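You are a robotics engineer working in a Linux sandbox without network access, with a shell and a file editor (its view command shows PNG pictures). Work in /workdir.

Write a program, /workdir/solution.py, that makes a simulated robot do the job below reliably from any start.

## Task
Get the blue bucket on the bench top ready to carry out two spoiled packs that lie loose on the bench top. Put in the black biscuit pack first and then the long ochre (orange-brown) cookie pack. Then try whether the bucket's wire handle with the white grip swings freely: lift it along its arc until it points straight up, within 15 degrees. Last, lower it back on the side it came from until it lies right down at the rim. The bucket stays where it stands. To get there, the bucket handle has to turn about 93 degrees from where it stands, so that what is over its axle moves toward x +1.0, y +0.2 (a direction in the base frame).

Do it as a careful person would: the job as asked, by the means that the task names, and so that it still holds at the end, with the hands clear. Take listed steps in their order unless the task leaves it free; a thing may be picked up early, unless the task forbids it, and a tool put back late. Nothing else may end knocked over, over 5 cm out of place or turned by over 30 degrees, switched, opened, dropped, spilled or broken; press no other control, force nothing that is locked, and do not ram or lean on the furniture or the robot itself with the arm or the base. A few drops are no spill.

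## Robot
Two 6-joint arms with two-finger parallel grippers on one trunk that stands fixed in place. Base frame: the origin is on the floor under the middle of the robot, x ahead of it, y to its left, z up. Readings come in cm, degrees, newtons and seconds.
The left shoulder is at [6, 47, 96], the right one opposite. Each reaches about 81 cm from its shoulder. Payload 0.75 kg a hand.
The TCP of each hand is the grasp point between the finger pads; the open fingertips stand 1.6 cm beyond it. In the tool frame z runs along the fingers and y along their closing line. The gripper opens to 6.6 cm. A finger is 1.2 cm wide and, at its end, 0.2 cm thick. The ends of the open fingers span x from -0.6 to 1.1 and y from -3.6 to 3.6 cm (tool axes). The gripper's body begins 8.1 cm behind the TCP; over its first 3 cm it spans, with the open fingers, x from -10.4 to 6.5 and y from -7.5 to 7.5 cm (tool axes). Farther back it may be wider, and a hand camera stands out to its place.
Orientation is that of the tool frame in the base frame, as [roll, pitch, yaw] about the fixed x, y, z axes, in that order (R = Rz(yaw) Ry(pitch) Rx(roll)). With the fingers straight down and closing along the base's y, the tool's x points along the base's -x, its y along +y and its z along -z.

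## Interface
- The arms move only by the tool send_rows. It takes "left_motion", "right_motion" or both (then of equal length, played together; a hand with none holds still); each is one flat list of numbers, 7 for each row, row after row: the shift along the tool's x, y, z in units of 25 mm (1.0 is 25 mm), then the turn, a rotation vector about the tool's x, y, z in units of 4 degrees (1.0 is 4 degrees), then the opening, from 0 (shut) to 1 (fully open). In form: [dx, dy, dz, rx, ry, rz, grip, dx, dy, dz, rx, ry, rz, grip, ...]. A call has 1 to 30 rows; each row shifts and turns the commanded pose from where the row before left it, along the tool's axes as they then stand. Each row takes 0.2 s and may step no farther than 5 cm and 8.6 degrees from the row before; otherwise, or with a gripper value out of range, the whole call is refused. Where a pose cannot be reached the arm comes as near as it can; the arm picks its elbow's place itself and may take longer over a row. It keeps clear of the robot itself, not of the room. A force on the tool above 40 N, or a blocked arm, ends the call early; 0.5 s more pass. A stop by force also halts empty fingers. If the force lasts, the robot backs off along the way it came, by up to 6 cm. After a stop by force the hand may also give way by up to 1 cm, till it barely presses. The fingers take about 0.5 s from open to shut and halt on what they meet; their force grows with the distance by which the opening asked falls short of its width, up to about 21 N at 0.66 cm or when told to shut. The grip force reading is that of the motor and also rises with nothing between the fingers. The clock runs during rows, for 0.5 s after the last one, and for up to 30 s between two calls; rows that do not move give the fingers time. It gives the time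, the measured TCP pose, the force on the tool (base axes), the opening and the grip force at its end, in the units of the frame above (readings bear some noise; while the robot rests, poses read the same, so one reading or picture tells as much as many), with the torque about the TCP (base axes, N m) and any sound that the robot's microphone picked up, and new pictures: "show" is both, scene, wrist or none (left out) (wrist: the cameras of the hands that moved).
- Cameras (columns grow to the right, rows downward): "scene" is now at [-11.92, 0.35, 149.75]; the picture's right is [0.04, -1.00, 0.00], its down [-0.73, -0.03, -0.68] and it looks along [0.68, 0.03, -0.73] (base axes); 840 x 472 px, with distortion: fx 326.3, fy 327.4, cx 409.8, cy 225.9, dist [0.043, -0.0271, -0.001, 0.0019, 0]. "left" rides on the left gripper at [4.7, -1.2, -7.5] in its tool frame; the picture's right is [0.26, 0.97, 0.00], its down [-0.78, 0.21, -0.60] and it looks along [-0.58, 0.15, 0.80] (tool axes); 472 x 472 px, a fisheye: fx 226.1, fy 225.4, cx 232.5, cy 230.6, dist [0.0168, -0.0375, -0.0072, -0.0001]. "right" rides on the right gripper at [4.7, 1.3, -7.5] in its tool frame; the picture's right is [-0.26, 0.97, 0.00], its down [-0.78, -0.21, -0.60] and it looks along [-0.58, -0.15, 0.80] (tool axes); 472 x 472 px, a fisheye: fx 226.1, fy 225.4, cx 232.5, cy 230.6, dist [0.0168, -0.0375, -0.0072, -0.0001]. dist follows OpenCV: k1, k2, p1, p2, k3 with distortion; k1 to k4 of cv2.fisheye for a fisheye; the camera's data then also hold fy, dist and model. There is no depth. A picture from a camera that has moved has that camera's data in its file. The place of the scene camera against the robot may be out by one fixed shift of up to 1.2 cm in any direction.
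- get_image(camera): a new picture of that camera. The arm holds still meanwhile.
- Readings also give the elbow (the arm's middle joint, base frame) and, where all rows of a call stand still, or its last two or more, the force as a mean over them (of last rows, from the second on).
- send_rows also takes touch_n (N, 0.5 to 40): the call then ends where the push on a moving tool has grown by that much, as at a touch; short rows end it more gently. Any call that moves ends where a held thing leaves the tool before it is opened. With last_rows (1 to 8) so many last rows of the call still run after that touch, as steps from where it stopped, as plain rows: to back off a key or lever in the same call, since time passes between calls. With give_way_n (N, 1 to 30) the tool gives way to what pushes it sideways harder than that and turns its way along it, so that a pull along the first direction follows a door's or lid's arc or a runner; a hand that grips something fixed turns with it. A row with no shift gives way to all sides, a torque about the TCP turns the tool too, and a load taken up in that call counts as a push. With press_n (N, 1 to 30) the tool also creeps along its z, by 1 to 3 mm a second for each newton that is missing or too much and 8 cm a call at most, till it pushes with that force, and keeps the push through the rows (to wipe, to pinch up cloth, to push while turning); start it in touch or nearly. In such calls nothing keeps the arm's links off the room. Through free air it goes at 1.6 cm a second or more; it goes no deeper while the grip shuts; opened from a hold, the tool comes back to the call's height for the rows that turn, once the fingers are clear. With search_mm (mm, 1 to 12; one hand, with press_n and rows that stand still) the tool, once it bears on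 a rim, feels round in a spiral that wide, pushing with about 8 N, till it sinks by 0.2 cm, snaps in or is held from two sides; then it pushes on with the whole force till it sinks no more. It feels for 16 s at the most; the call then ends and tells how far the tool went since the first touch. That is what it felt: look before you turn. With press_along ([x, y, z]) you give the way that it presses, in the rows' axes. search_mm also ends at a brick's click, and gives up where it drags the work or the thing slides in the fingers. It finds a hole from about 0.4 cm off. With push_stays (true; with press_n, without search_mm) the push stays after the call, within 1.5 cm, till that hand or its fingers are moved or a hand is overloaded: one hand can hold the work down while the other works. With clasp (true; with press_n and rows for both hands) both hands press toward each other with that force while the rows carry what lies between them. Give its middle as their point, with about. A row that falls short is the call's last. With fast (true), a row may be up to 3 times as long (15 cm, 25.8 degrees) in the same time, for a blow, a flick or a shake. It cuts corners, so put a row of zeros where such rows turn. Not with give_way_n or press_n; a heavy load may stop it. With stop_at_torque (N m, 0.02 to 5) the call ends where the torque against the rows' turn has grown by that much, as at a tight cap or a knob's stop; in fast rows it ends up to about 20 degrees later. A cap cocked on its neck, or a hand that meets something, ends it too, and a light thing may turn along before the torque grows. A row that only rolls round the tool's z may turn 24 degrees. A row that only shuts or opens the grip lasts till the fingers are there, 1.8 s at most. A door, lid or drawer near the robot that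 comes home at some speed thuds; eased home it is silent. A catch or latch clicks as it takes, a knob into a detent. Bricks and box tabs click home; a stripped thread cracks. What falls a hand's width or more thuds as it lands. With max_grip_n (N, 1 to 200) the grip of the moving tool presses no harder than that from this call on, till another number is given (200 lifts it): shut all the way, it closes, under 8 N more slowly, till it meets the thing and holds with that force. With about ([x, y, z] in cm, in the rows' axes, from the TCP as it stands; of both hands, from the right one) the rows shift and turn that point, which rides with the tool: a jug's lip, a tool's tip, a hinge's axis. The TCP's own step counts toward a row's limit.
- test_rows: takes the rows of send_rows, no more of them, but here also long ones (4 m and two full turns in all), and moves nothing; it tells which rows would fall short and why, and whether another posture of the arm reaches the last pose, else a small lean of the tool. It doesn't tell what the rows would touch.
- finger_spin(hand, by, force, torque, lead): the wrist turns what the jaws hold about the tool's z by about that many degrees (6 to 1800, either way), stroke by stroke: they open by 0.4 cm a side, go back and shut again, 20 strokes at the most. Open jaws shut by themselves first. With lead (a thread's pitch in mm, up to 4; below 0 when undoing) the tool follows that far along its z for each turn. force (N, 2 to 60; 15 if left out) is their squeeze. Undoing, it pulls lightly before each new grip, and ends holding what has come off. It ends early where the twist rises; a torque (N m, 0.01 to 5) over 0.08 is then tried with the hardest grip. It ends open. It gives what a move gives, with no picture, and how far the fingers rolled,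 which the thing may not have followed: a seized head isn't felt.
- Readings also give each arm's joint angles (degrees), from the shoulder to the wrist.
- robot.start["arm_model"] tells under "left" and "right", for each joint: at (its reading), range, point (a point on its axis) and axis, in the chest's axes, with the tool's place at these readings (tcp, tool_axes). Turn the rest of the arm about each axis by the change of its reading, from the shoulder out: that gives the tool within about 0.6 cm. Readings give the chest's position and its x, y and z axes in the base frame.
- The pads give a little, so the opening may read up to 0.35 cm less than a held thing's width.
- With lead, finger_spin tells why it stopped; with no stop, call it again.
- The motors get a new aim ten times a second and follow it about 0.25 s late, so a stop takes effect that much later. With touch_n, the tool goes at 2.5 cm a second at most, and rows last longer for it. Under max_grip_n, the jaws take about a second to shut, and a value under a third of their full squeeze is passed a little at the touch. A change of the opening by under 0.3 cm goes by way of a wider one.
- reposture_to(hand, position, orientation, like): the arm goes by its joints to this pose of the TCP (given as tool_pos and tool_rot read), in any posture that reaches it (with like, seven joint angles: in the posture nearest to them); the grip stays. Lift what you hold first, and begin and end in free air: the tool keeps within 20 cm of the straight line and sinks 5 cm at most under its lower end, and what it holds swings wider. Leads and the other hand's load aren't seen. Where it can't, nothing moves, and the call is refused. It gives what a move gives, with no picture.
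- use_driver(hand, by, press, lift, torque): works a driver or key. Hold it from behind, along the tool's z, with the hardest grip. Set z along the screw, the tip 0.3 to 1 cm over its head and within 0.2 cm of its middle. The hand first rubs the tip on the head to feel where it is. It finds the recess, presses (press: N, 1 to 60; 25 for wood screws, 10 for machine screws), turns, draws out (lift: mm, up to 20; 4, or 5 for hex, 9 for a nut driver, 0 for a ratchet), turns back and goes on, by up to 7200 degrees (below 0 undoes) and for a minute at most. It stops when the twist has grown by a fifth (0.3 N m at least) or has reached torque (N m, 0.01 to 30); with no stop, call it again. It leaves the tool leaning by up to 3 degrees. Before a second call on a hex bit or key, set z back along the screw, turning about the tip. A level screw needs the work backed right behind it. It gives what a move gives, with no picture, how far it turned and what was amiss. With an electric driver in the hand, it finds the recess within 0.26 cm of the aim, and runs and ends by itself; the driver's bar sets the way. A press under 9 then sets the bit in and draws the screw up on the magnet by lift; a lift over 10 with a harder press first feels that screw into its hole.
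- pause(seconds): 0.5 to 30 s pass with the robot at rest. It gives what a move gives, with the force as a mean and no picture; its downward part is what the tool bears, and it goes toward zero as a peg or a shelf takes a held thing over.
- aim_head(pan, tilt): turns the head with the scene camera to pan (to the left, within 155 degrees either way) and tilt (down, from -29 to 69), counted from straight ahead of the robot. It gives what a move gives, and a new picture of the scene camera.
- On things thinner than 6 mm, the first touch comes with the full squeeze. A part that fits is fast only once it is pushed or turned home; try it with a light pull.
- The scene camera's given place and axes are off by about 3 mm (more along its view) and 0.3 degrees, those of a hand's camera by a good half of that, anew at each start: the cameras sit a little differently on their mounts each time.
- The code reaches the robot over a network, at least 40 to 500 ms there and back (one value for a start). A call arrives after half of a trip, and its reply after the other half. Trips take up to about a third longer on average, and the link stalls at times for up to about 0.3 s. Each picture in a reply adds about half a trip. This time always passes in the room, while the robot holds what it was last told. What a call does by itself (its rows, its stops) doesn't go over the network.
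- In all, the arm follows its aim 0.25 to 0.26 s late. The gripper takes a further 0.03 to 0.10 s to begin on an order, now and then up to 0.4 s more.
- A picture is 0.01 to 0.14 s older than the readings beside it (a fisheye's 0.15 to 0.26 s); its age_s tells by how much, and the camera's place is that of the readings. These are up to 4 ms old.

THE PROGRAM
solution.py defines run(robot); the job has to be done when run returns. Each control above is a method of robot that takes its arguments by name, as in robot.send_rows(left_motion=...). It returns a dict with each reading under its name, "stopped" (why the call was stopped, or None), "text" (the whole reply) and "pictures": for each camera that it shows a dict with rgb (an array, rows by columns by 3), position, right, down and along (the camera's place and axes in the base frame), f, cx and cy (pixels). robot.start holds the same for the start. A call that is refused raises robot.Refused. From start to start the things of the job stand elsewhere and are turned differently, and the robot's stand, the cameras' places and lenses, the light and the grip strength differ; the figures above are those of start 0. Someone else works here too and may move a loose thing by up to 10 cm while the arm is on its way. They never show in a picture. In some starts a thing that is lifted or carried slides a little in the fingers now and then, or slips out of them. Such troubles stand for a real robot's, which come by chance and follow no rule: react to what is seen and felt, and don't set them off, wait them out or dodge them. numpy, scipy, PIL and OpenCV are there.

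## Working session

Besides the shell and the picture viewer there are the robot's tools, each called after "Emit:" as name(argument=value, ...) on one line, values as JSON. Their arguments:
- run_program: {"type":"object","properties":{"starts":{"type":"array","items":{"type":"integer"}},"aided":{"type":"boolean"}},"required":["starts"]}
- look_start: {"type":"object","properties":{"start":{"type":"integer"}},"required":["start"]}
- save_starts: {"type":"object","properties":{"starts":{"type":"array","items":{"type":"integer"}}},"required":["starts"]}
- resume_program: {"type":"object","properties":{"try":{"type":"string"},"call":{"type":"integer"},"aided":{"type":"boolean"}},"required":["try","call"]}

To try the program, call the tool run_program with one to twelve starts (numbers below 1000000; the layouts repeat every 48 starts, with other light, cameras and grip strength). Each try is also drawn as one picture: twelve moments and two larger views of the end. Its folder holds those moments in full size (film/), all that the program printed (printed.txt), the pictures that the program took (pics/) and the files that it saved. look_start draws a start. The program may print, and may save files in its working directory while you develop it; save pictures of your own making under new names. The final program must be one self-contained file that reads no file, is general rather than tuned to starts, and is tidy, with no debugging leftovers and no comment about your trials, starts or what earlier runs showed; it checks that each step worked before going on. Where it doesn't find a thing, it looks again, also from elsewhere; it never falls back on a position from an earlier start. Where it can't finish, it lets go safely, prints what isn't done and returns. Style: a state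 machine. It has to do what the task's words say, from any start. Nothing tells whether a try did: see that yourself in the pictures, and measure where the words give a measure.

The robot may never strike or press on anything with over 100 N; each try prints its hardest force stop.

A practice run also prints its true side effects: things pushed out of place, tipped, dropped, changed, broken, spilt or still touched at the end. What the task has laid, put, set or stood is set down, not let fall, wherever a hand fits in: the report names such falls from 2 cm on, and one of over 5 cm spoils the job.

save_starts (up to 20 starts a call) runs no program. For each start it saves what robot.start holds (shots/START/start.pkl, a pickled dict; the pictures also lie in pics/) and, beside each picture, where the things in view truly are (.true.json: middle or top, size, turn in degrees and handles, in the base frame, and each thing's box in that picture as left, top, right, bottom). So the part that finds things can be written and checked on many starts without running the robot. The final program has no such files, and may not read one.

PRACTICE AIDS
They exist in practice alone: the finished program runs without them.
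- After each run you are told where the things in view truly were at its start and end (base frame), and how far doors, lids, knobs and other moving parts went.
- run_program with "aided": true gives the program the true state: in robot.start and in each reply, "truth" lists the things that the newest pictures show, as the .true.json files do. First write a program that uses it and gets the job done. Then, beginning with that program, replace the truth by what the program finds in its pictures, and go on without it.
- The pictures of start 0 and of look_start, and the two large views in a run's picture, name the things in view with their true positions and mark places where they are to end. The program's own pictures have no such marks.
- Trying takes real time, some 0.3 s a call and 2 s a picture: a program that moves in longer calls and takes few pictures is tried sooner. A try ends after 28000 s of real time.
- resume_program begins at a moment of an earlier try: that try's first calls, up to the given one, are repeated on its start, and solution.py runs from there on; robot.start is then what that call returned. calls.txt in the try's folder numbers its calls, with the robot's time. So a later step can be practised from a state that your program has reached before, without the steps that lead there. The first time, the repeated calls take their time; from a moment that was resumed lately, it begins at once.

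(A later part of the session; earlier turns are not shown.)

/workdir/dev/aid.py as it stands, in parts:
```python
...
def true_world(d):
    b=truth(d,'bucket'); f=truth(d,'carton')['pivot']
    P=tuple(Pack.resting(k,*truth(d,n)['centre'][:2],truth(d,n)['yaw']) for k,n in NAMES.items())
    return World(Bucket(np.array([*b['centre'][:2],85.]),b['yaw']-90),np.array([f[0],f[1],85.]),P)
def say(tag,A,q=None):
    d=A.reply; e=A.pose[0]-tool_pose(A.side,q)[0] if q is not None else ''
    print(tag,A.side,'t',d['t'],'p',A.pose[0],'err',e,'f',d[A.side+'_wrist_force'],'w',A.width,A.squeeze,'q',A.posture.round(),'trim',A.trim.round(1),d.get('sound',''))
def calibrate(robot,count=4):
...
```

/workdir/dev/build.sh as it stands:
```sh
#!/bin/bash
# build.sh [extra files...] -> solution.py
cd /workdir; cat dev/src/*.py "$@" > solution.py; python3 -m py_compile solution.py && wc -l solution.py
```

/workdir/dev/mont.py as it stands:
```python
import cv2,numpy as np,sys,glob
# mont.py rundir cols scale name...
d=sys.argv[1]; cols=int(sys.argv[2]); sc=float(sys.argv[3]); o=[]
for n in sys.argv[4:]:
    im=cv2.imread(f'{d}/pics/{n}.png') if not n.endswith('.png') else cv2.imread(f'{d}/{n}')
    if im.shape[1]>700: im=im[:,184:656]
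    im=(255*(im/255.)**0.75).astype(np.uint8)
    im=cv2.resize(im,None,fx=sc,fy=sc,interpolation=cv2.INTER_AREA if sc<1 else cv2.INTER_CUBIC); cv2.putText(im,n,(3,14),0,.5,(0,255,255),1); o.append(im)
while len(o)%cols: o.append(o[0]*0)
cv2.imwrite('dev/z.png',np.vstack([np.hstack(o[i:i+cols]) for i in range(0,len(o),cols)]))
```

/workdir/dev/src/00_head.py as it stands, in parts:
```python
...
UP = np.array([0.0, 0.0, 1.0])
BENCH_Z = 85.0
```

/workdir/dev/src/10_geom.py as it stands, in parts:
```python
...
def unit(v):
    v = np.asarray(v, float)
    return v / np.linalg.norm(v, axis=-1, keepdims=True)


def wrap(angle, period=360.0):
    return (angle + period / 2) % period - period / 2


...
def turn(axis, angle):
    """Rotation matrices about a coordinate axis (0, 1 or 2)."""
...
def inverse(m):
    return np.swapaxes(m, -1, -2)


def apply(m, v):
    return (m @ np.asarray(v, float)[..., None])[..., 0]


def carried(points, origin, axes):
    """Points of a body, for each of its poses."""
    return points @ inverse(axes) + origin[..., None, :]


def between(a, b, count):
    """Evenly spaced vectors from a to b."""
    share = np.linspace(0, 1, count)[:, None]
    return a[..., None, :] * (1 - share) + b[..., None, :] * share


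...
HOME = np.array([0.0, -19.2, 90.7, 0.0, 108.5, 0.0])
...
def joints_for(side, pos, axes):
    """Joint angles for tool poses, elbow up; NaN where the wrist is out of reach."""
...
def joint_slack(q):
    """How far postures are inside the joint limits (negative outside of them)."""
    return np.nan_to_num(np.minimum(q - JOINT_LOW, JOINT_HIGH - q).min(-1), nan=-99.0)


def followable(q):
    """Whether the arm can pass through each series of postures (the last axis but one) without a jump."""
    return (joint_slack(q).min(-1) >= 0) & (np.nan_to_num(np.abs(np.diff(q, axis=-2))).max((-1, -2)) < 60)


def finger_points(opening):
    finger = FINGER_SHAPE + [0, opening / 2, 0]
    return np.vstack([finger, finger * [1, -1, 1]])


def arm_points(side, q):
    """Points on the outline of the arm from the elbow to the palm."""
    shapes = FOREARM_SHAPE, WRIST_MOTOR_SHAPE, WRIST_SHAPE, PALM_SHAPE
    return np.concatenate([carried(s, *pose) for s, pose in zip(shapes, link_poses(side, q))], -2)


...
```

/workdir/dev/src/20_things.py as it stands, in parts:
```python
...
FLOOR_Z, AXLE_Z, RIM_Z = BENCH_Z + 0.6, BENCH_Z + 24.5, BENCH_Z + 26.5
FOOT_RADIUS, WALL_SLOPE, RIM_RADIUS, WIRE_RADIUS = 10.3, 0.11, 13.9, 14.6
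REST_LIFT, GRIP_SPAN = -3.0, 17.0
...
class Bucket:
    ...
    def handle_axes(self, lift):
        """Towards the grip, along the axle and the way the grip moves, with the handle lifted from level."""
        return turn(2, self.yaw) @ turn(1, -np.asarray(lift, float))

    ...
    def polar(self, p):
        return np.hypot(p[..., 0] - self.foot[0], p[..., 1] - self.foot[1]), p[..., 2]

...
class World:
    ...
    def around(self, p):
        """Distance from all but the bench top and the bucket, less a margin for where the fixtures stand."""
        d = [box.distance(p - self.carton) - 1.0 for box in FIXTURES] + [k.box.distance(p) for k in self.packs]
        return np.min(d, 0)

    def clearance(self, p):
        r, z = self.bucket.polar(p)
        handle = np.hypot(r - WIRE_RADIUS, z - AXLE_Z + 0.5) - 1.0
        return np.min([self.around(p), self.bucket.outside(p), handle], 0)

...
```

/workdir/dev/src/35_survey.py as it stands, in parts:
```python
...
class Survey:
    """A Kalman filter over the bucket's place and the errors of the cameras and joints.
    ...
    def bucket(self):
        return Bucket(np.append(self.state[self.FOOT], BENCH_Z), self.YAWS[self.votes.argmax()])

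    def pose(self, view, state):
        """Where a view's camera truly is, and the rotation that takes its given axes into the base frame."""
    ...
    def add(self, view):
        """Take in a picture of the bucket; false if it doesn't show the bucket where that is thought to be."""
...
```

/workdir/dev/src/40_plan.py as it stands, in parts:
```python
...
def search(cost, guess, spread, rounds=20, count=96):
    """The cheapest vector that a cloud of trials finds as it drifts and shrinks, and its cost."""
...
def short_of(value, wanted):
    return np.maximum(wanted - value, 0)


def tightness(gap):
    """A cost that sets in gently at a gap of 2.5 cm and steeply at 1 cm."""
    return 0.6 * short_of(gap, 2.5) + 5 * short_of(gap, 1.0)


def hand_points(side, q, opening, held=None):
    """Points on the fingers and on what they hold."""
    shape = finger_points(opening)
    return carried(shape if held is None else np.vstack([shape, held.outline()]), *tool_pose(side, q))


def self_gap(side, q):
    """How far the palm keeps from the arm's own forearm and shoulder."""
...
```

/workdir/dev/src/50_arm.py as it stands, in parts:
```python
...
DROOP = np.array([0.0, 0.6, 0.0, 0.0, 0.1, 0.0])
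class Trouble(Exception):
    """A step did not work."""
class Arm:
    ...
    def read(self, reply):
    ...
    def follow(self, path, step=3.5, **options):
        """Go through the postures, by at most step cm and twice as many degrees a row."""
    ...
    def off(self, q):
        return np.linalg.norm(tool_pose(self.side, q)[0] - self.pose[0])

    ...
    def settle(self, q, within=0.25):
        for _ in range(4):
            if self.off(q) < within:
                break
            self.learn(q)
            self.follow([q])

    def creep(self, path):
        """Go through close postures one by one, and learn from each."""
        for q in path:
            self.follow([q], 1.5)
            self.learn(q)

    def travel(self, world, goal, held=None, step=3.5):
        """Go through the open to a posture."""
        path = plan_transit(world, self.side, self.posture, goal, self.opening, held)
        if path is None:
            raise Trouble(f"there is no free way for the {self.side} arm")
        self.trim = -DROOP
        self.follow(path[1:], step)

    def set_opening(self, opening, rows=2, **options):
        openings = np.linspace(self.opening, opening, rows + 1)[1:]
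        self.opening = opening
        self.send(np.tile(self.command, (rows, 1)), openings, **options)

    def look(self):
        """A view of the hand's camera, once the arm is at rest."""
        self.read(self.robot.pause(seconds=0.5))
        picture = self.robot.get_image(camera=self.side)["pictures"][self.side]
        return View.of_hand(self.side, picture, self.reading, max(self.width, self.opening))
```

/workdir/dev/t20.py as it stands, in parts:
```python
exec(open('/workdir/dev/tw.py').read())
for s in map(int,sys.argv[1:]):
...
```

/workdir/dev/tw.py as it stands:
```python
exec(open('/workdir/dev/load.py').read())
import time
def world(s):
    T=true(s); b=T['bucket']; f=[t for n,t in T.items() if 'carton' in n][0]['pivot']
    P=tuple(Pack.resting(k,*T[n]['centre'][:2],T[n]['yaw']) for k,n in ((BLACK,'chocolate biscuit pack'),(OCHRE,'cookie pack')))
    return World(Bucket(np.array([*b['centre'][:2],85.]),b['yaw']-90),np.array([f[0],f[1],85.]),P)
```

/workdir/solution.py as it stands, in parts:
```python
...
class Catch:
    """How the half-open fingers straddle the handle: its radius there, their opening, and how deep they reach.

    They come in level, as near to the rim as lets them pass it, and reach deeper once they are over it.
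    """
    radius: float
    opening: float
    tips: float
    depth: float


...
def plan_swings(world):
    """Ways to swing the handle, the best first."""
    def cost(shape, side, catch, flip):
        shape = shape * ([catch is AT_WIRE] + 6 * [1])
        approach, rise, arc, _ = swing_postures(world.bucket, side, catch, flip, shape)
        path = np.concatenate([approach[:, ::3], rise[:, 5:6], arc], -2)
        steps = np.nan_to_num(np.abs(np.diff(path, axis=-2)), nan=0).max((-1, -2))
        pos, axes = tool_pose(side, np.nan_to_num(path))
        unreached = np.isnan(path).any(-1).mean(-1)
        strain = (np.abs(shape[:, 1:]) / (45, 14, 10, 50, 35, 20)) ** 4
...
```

```bash
cd /workdir; cat > dev/sh.py <<'E'
import sys,re
for l in open(sys.argv[1]+'/printed.txt'):
    m=re.match(r"    (\w+) (\[\{.*)",l)
    if m:
        T=eval(m.group(2)); b=[t for t in T if t['name']=='bucket']; h=[t for t in T if 'handle' in t['name']]
        print(m.group(1),b and (b[0]['centre'],b[0]['yaw'],b[0]['tilt']),h and h[0]['now'])
E
python3 dev/sh.py runs/014_start0; python3 dev/sh.py runs/014_start1; python3 dev/mont.py runs/014_start0 4 0.9 045_left 049_left 052_left 058_left 062_left 068_left 075_left 079_left
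```

```text
entry ([44.2, 7.9, 98.2], -81.0, 0) 93.0
3 ([44.2, 7.9, 98.2], -81.0, 0) 85.3
5 ([44.2, 7.9, 98.2], -81.0, 0) 78.3
9 ([44.3, 7.9, 98.2], -81.0, 0) 71.5
mid ([44.2, 7.9, 98.2], -81.0, 0) 35.7
top ([44.2, 7.9, 98.2], -81.0, 0) 3.1
back ([44.1, 7.9, 98.2], -81.0, 0) 70.2
entry ([48.2, -3.0, 98.2], 175.0, 0) 93.0
3 ([48.3, -3.1, 98.2], 175.0, 0) 85.8
5 ([48.3, -3.1, 98.2], 175.0, 0) 78.6
9 ([48.3, -3.2, 98.2], 176.0, 0) 68.9
mid ([48.2, -3.2, 98.2], 176.0, 0) 39.4
top ([48.2, -3.3, 98.2], 177.0, 0) 5.2
back ([48.0, -3.0, 98.2], 176.0, 0) 63.9
```

View /workdir/dev/z.png

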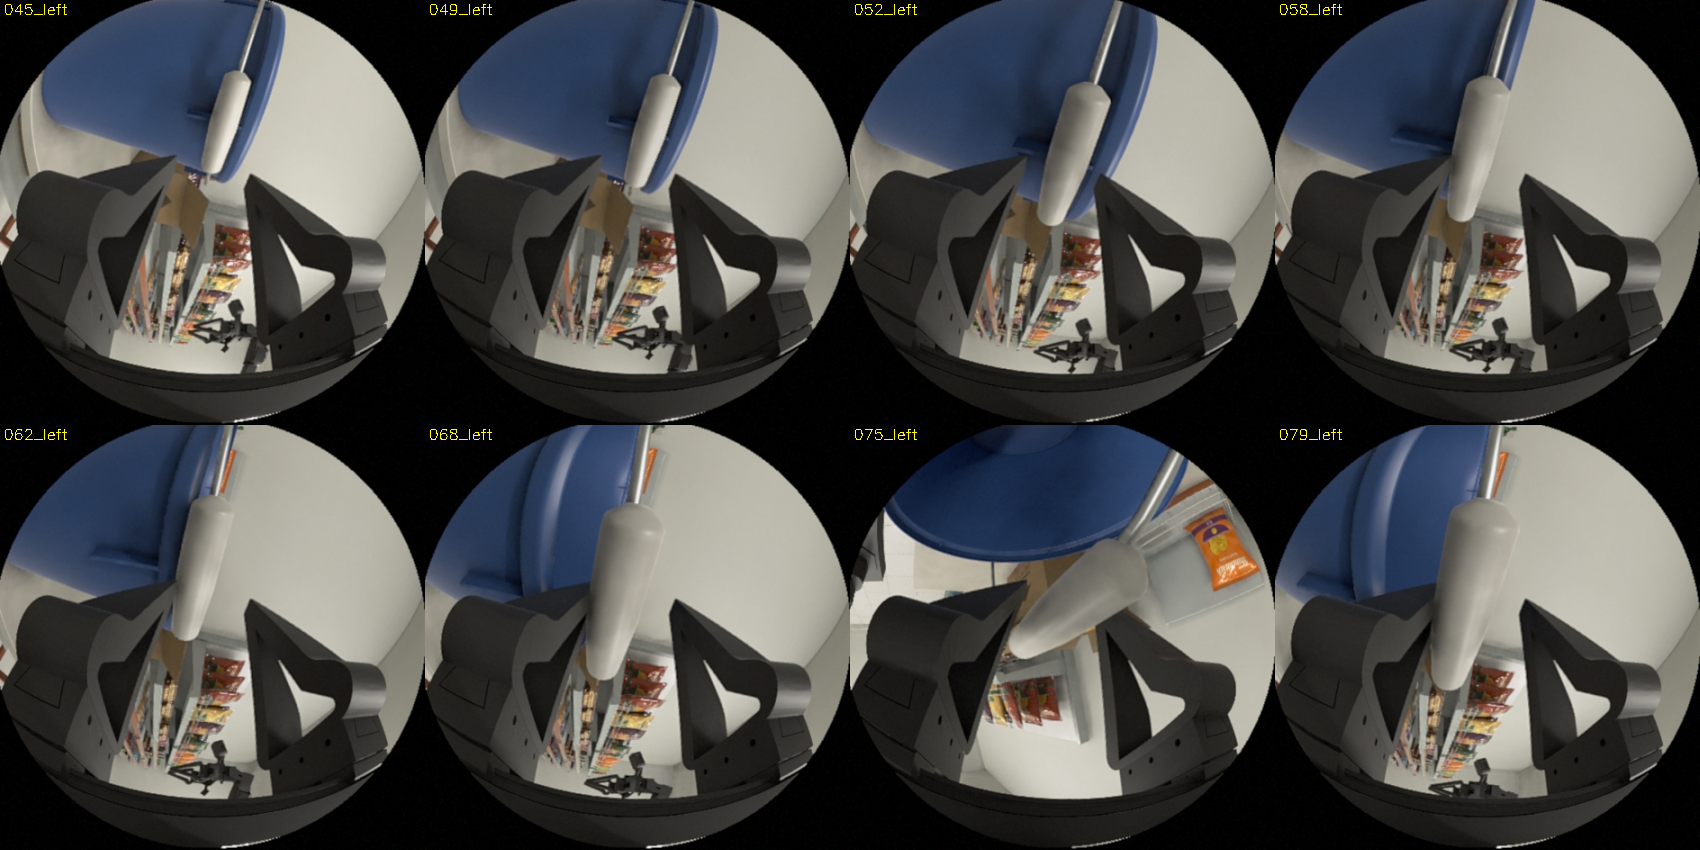

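```bash
cd /workdir
cat > dev/src/45_handle.py <<'E'


# ---------------------------------------------------------------- planning the handle's swing

TOP_LIFT = 86.0
# Heights of the lower finger over the rim at which the hand stops and corrects itself while it passes there.
RIM_STEPS = np.array([-2.2, -1.5, -0.8, -0.1, 0.6, 1.3, 2.1, 3.0])


@dataclass(frozen=True)
class Catch:
    """How the half-open fingers straddle the handle: its radius there, their opening, and how deep they reach.

    They come in level, with their tips just outside the rim, and reach deeper once they are over it.
    """
    radius: float
    opening: float
    tips: float
    depth: float


AT_GRIP, AT_WIRE = Catch(1.0, 3.8, 14.15, 2.6), Catch(0.2, 2.4, 13.95, 2.3)


@dataclass(frozen=True, eq=False)
class Swing:
    """A way to lift the handle on one finger.

    Its shape is the place along the wire and the hand's slant at the start and at the top; flip tells which finger.
    """
    side: str
    catch: Catch
    flip: int
    shape: np.ndarray

    def postures(self, bucket, ease=0.0):
        """Those that come in under the resting handle, that pass the rim with it, and that take it up its arc."""
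        catch, along = self.catch, self.shape[..., :1]
        square = np.array([[0, 0, -1], [-self.flip, 0, 0], [0, self.flip, 0]], float)

        def slant(angles):
            return turn(2, angles[..., 0]) @ turn(1, angles[..., 1]) @ turn(0, angles[..., 2])

        lever = WIRE_RADIUS * np.cos(np.radians(along))
        low = np.degrees(np.arcsin(np.clip((RIM_Z + RIM_STEPS + catch.radius - AXLE_Z) / lever, -0.9, 0.9)))
        lift = np.concatenate([0 * along + REST_LIFT, low, between(low[..., -1:], 0 * along + TOP_LIFT, 8)[..., 1:, 0]], -1)
        free = low[..., 4:5]
        level = turn(2, bucket.yaw + along) @ slant(self.shape[..., None, 1:4])
        m = inverse(bucket.handle_axes(free) @ turn(2, along)) @ level
        begun = np.degrees(np.stack([np.arctan2(m[..., 1, 0], m[..., 0, 0]), -np.arcsin(m[..., 2, 0]),
                                     np.arctan2(m[..., 2, 1], m[..., 2, 2])], -1))
        share = (short_of(free, lift) / (TOP_LIFT - free))[..., None]
        axes = (bucket.handle_axes(np.maximum(lift, free)) @ turn(2, along)
                @ slant(begun + (self.shape[..., None, 4:] - begun) * share) @ square)
        wire = bucket.wire(along + 0 * lift, lift)
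        pos = wire - apply(axes, [0.3, self.flip * (catch.radius - catch.opening / 2), 1.6 - catch.depth])
        out = unit(wire - bucket.axle)
        out = unit(out - axes[..., 1] * (out * axes[..., 1]).sum(-1, keepdims=True))
        tips = finger_points(catch.opening).reshape(2, -1, 3)
        tips = np.concatenate([tips[:, :10], (tips[:, 2:6] + tips[:, 6:10]) / 2, (tips[:, :2] + tips[:, 3:6:2]) / 2, tips[:, 10:14]], 1).reshape(-1, 3)
        for _ in range(3):
            r, z = bucket.polar(carried(tips, pos, axes))
            pos = pos + out * short_of(r, catch.tips + ease - 1.4 * short_of(RIM_Z + 0.4, z)).max(-1, keepdims=True)
        entry = pos[..., 0, :] - (catch.opening / 2 - catch.radius) * UP
        approach = between(entry + 6 * unit(out[..., 0, :] - axes[..., 0, :, 2]), entry, 4)
        lifting = joints_for(self.side, pos, axes)
        return joints_for(self.side, approach, axes[..., :1, :, :]), lifting[..., :9, :], lifting[..., 9:, :]


def swing_gap(world, side, path):
    """The least gap round the arm during a swing. The fingers may be at the bucket."""
    points = arm_points(side, path)
    gaps = (world.clearance(points).min(-1), world.around(hand_points(side, path, 3.0)[..., ::2, :]).min(-1),
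            self_gap(side, path) + 2.0, points[..., 2].min(-1) - BENCH_Z, joint_slack(path) * 0.5 + 1.0)
    return np.min(gaps, 0).min(-1)


def plan_swings(world):
    """Ways to swing the handle, the best first."""
    def cost(swing):
        approach, rise, arc = swing.postures(world.bucket)
        path = np.concatenate([approach[:, ::3], rise[:, 5::3], arc], -2)
        steps = np.nan_to_num(np.abs(np.diff(path, axis=-2)), nan=0).max((-1, -2))
        unreached, along = np.isnan(path).any(-1).mean(-1), np.abs(swing.shape[:, 0])
        strain = ((swing.shape[:, 1:] / (50, 14, 10, 55, 35, 20)) ** 4).sum(-1)
        place = short_of(along, 28) + short_of(40, along) ** 2 / 300 + short_of(62, along) + 1.5
        gap = np.full(len(path), -3.0)
        if not unreached.all():
            gap[unreached == 0] = np.maximum(swing_gap(world, swing.side, path[unreached == 0][:, [0, 1, 3, 5, 7, 10]]), -3)
        return (strain + place * (swing.catch is AT_WIRE) + 0.05 * short_of(25, steps) + 30 * unreached
                + 0.2 * short_of(joint_slack(path).min(-1), 0) + 2 * tightness(gap - 0.5))

    def refined(swing, spread, rounds):
        free = [swing.catch is AT_WIRE] + 6 * [1]
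        shape, price = search(lambda s: cost(replace(swing, shape=s * free)), swing.shape, spread, rounds, 60)
        return price, replace(swing, shape=shape * free)

    spread = np.array([10, 35, 7, 5, 35, 20, 10])
    rough = [refined(Swing(side, catch, flip, np.array([along] + 6 * [0.0])), spread, 6)
             for side in SHOULDER for catch, along in ((AT_GRIP, 0), (AT_WIRE, 45), (AT_WIRE, -45)) for flip in (1, -1)]
    fine = sorted((refined(swing, spread / 3, 14) for _, swing in sorted(rough, key=lambda f: f[0])[:4]), key=lambda f: f[0])
    plan_swings.log = [round(float(f[0]), 1) for f in fine]
    paths = [(swing, np.vstack(swing.postures(world.bucket))) for _, swing in fine]
    return [swing for swing, path in paths if followable(path) and swing_gap(world, swing.side, path) > 0.8]
E
cat > dev/t18.py <<'E'
exec(open('/workdir/dev/tw.py').read())
for s in map(int,sys.argv[1:]):
    W=replace(world(s),packs=()); t=time.time(); S=plan_swings(W)
    if S: ap,ri,arc=S[0].postures(W.bucket)
    print(s,W.bucket.foot[:2],wrap(W.bucket.yaw),plan_swings.log,len(S),*([S[0].side,S[0].flip,S[0].shape.round(),ap[-1].round(),arc[-1].round(),swing_gap(W,S[0].side,np.vstack([ap,ri,arc])).round(1)] if S else []),round(time.time()-t,1),flush=True)
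E
export OMP_NUM_THREADS=1; python3 dev/t18.py $(seq 0 17) > /tmp/a.txt & python3 dev/t18.py $(seq 18 35) > /tmp/b.txt; wait; cat /tmp/a.txt /tmp/b.txt
```

```text
0 [44.2  7.9] -171.0 [0.2, 1.5, 1.6, 1.7] 4 left 1 [  0.  -5.  -2.   1. -36.  17.   3.] [-87.  20.  94.  88.  89. -26.] [-45.  26.  26.  -3.  87.  28.] 3.1 12.7
1 [48.2 -3. ] 85.0 [1.6, 1.7, 1.9, 2.4] 4 left -1 [ 34. -21.  -4.  -0.  17.  15.  -1.] [ -27.    7.  112. -105.   58.   33.] [-65.  33.  26.  31.  76. -48.] 3.1 7.8
2 [40.  -0.8] 76.0 [0.5, 1.5, 1.7, 3.6] 4 left -1 [ 0.  3. -1.  2. 44. 22. -3.] [-17.  22.  93. -92.  84.  23.] [-57.  29.  26.   8.  76. -31.] 3.0 8.0
3 [47.  -4.2] 175.0 [0.6, 1.5, 1.6, 1.7] 4 right -1 [-0.  6. -1.  1. 46. 21. -1.] [ 83.  23.  91. -92.  82.  23.] [ 44.  29.  26.   8.  74. -31.] 3.1 8.7
4 [56.  -5.8] 91.0 [1.8, 1.9, 2.1, 2.2] 4 left 1 [44. 30.  1. -3. 24. 20.  4.] [-61.  18. 100. 116.  53. -35.] [-64.  41.  26.  48.  59. 117.] 3.2 7.7
5 [39.5  6.1] -179.0 [0.2, 1.1, 1.5, 1.5] 4 left 1 [ -0.  -5.  -1.   0. -32.  15.   3.] [-93.  16. 102.  89.  89. -28.] [-49.  25.  26.  -5.  92.  32.] 3.0 9.1
6 [48.5  0.9] 69.0 [1.1, 1.5, 1.9, 2.5] 4 left -1 [ 0. 10.  0. -1. 54. 21. -5.] [-13.  41.  60. -90.  88.  12.] [-47.  32.  26.  -1.  63. -12.] 3.0 7.7
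7 [49.4 -2.4] 72.0 [1.5, 1.8, 1.9, 4.2] 4 left -1 [39. -5. -0. -0.  6.  4. -0.] [ -26.    8.  113. -116.   55.   40.] [-61.  31.  27.  24.  81. -38.] 3.7 7.8
8 [55.2  4.6] 99.0 [1.7, 1.7, 1.9, 2.5] 4 left 1 [41. 28.  2. -3. 12. 16.  6.] [-58.   5. 120. 121.  56. -42.] [-59.  29.  38.  39.  72. 114.] 4.4 7.7
9 [51.9 -5.7] 77.0 [1.5, 1.8, 2.8, 3.3] 4 left -1 [ 40. -13.  -2.  -0.  16.  11.  -1.] [ -29.   13.  104. -111.   52.   34.] [-62.  35.  27.  30.  69. -43.] 3.3 8.8
10 [39.6 -5.2] 107.0 [1.5, 1.6, 1.8, 2.5] 4 right -1 [41. 20. -1.  0.  3. -3. -1.] [ 89.  44.  54. -88. 101.   8.] [ 71.   5.  67. -34.  81.  49.] 3.0 8.8
11 [42.2 -3.2] 89.0 [1.2, 1.6, 1.7, 2.1] 4 left -1 [-0.  1.  2.  1. 51. 29. -5.] [ -21.   15.  105. -103.   73.   32.] [-60.  32.  26.  20.  67. -40.] 3.0 8.8
12 [42.4 -4.2] 22.0 [1.5, 1.5, 35.0, 35.0] 2 left -1 [41. 16. -0. -0. -3. -3. -1.] [-20.  36.  69. -92.  82.  15.] [-48.  20.  43. -12.  81.  16.] 3.0 8.9
13 [ 54.6 -10. ] -17.0 [23.4, 24.2, 99.4, 99.7] 1 right 1 [-76. -57.   9.   6. -15. -17.  10.] [ 20.   7. 121. 166.  48. -85.] [  11.   -2.  116.  112.   49. -128.] 1.1 5.5
14 [37.8 -1.5] -6.0 [1.8, 1.9, 4.6, 6.3] 3 left -1 [46. 31.  2. -1.  5.  2. -1.] [-21.  43.  57. -92.  88.  11.] [-33.  16.  57. -47.  85.  57.] 3.0 8.9
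15 [53.9  6.2] 24.0 [1.8, 1.9, 68.1, 75.8] 2 left 1 [46. 33. -2. -2. -3.  2. -1.] [  -8.   32.   76.  -95.   70. -161.] [ -25.   21.   47.  -31.   83. -143.] 1.2 6.2
16 [49.8  1.7] -104.0 [1.6, 1.7, 1.8, 2.8] 4 left 1 [-43. -26.   2.   2. -14.  -5.  -4.] [-79.  54.  38.  92.  86.  -4.] [-63.  14.  62.  42.  64. -46.] 2.0 8.9
17 [41.4 -0.9] 95.0 [0.9, 1.6, 1.8, 2.0] 4 left -1 [-0. -6. -1.  1. 46. 27. -4.] [-19.   9. 112. -99.  73.  31.] [-60.  30.  26.  23.  74. -48.] 3.0 9.8
18 [53.7  9.8] -92.0 [1.6, 1.8, 2.0, 3.6] 4 left 1 [-43. -28.   3.   0. -11.  -5.  -4.] [-72.  52.  41.  93.  89.  -4.] [-58.  13.  62.  43.  71. -49.] 3.1 8.1
19 [48.6  1.6] 87.0 [1.1, 1.5, 1.7, 2.8] 4 left -1 [ 0. 10. -1.  1. 52. 26. -4.] [-13.  20.  96. -98.  72.  26.] [-50.  32.  26.  12.  65. -32.] 3.0 8.8
20 [47.4 -2. ] 178.0 [0.9, 1.5, 1.5, 1.5] 4 right -1 [ 0.  5.  1. -2. 49. 24. -6.] [ 83.  25.  90. -95.  82.  27.] [ 45.  31.  26.  10.  69. -27.] 3.0 8.8
21 [ 54.1 -15. ] -27.0 [21.3, 32.4, 44.3, 45.9] 1 right -1 [-73. -52.  15.   4. -23. -25.  -4.] [ 16.   4. 131. 167.  61.  96.] [ 17. -11. 129. 146.  37.  40.] 0.9 7.4
22 [56.2  6.7] 111.0 [1.6, 2.0, 2.1, 2.1] 3 left 1 [41. 24.  2. -2. 21. 16.  4.] [-62.   9. 115. 112.  65. -38.] [-62.  38.  26.  54.  80. 109.] 3.0 8.1
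23 [39.6  7.7] -81.0 [1.6, 1.7, 1.9, 2.1] 4 right -1 [-40. -27.   4.   2. -10.  16.  -6.] [  74.    4.  123. -127.   57.   48.] [  76.   27.   38.  -36.   74. -115.] 4.3 8.2
24 [47.5 -1. ] 26.0 [1.5, 1.5, 36.9, 38.2] 2 left -1 [40.  5. -0.  0.  5.  0. -1.] [-15.  50.  44. -90.  94.   3.] [-40.  17.  50. -20.  72.  22.] 3.0 7.5
25 [48.  -5.3] -180.0 [0.6, 1.5, 1.5, 1.6] 4 right -1 [-0.  2.  2.  1. 45. 23. -3.] [ 81.  19.  99. -97.  82.  28.] [ 41.  29.  26.  12.  75. -35.] 3.0 10.5
26 [52.   2.9] -76.0 [1.5, 1.8, 3.4, 3.8] 4 right 1 [-40.  10.  -1.  -0. -11.   7.  -2.] [ 26.  11. 109. 114.  54. -38.] [ 60.  33.  28. -27.  75.  43.] 3.9 9.9
27 [35.2  3.1] -88.0 [0.7, 1.6, 1.7, 2.2] 4 right 1 [  0. -11.  -0.  -0. -40.  28.  -4.] [ 28.   1. 124. 113.  61. -41.] [ 65.  29.  26. -16.  78.  54.] 2.9 8.7
28 [34.8  8.7] 80.0 [0.0, 1.5, 1.7, 2.5] 4 left -1 [-0.  2.  0. -0. 23. 11. -2.] [ -5.   7. 116. -88.  93.  33.] [-55.  22.  27.   5. 104. -39.] 3.0 8.8
29 [49.5  1.7] 22.0 [1.7, 1.7, 37.5, 38.0] 2 left 1 [44. 29. -2. -2.  1. -4. -3.] [ -13.   31.   76.  -93.   72. -161.] [ -35.   13.   59.  -23.   69. -146.] 1.0 8.2
30 [45.5  9. ] 6.0 [2.1, 2.2, 26.5, 33.9] 2 left 1 [49. 38. -5. -2.  5.  4. -2.] [  -6.   28.   80.  -88.   80. -161.] [ -16.    9.   71.  -53.   84. -113.] 1.2 9.6
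31 [51.1  8.6] 10.0 [2.4, 2.5, 35.7, 37.0] 2 left 1 [51. 41. -4. -3.  5. -2. -3.] [  -6.   30.   77.  -92.   71. -161.] [ -16.   12.   68.  -50.   75. -114.] 1.1 8.3
32 [36.7  6.5] 25.0 [1.5, 1.5, 1.7, 2.2] 3 left -1 [40.  5. -0.  0. -1. -1.  0.] [-10.  24.  90. -86.  99.  24.] [-43.  -7.  79. -16.  73.  19.] 3.0 9.4
33 [42.1 -5.9] 177.0 [0.2, 1.4, 1.5, 1.5] 4 right -1 [-0.  4. -1.  0. 36. 17. -4.] [ 90.  19.  98. -90.  89.  26.] [ 47.  26.  26.   5.  87. -30.] 3.0 11.6
34 [ 51.9 -11.1] -3.0 [3.5, 4.9, 35.6, 35.7] 2 left 1 [ 59.  45.   8.  -5.  20. -10.  -4.] [ -27.   53.   43. -105.   54. -161.] [ -31.   34.   49.  -70.   55. -105.] 1.0 9.4
35 [51.  -4.7] 78.0 [1.5, 1.8, 2.8, 3.3] 4 left -1 [ 39. -14.  -3.   1.  14.  10.  -2.] [ -29.   11.  108. -111.   53.   34.] [-63.  34.  27.  30.  72. -42.] 3.4 10.0
```

```bash
cd /workdir; python3 - <<'E'
p='/workdir/dev/src/45_handle.py'; s=open(p).read()
s=s.replace('''        tips = finger_points(catch.opening).reshape(2, -1, 3)
        tips = np.concatenate([tips[:, :10], (tips[:, 2:6] + tips[:, 6:10]) / 2, (tips[:, :2] + tips[:, 3:6:2]) / 2, tips[:, 10:14]], 1).reshape(-1, 3)
''','''        tips = finger_points(catch.opening)
        tips = tips[tips[:, 2] > -5]
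''')
open(p,'w').write(s)
E
cat > dev/e8.py <<'E'
import pickle
def run(robot):
    T=true_world(robot.start); print('true',T.bucket)
    VIEWS=[]; add=Survey.add
    def logged(self,v): VIEWS.append(v); return add(self,v)
    Survey.add=logged
    S,arms,W=calibrate(robot)
    sw=plan_swings(W)[0]; A=arms[sw.side]; print(sw,plan_swings.log)
    def tell(tag,q):
        say(tag,A,q)
    def show(tag):
        VIEWS.append((tag,A.look())); d=robot.get_image(camera='scene'); print('   ',tag,[t for t in d['truth'] if 'bucket' in t['name']])
    ap,rise,arc=sw.postures(S.bucket)
    A.set_opening(sw.catch.opening)
    A.travel(W,ap[0]); A.settle(ap[0]); tell('pre',ap[0])
    for k in range(2):
        before=A.pose[0]-S.bucket.foot; ok=S.add(A.look()); print('close view',ok,A.pose[0]-S.bucket.foot-before,S.bucket,np.median(S.last[0]),S.last[1])
        ap,rise,arc=sw.postures(S.bucket)
        if k==0: A.creep(ap[1:2])
    A.creep(ap[2:]); A.settle(ap[-1]); tell('entry',ap[-1]); show('entry')
    try:
        for i,q in enumerate(rise):
            A.creep([q]); tell('rise',q)
            if i in (3,5,8): show(i)
        A.follow(arc,1.5); A.settle(arc[-1]); tell('top',arc[-1]); show('top')
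        ap,rise,arc=sw.postures(S.bucket,0.1)
        A.trim=-DROOP
        A.follow(arc[::-1][1:],1.5); A.settle(arc[0]); tell('back',arc[0]); show('back')
        for i,q in enumerate(rise[::-1]):
            A.creep([q]); tell('sink',q)
            if i in (3,5,8): show(i)
            if A.off(q)>0.8: raise Trouble('stuck')
        A.creep([ap[-1]]); A.follow(ap[::-1][1:],1.5); show('out')
        A.travel(W,HOME); show('home')
    finally:
        pickle.dump(([(v[0],v[1].__dict__) if isinstance(v,tuple) else ('add',v.__dict__) for v in VIEWS],S.state,S.cov,S.votes),open('views.pkl','wb'))
E
dev/build.sh dev/aid.py dev/e8.py
```

```text
1204 solution.py
```

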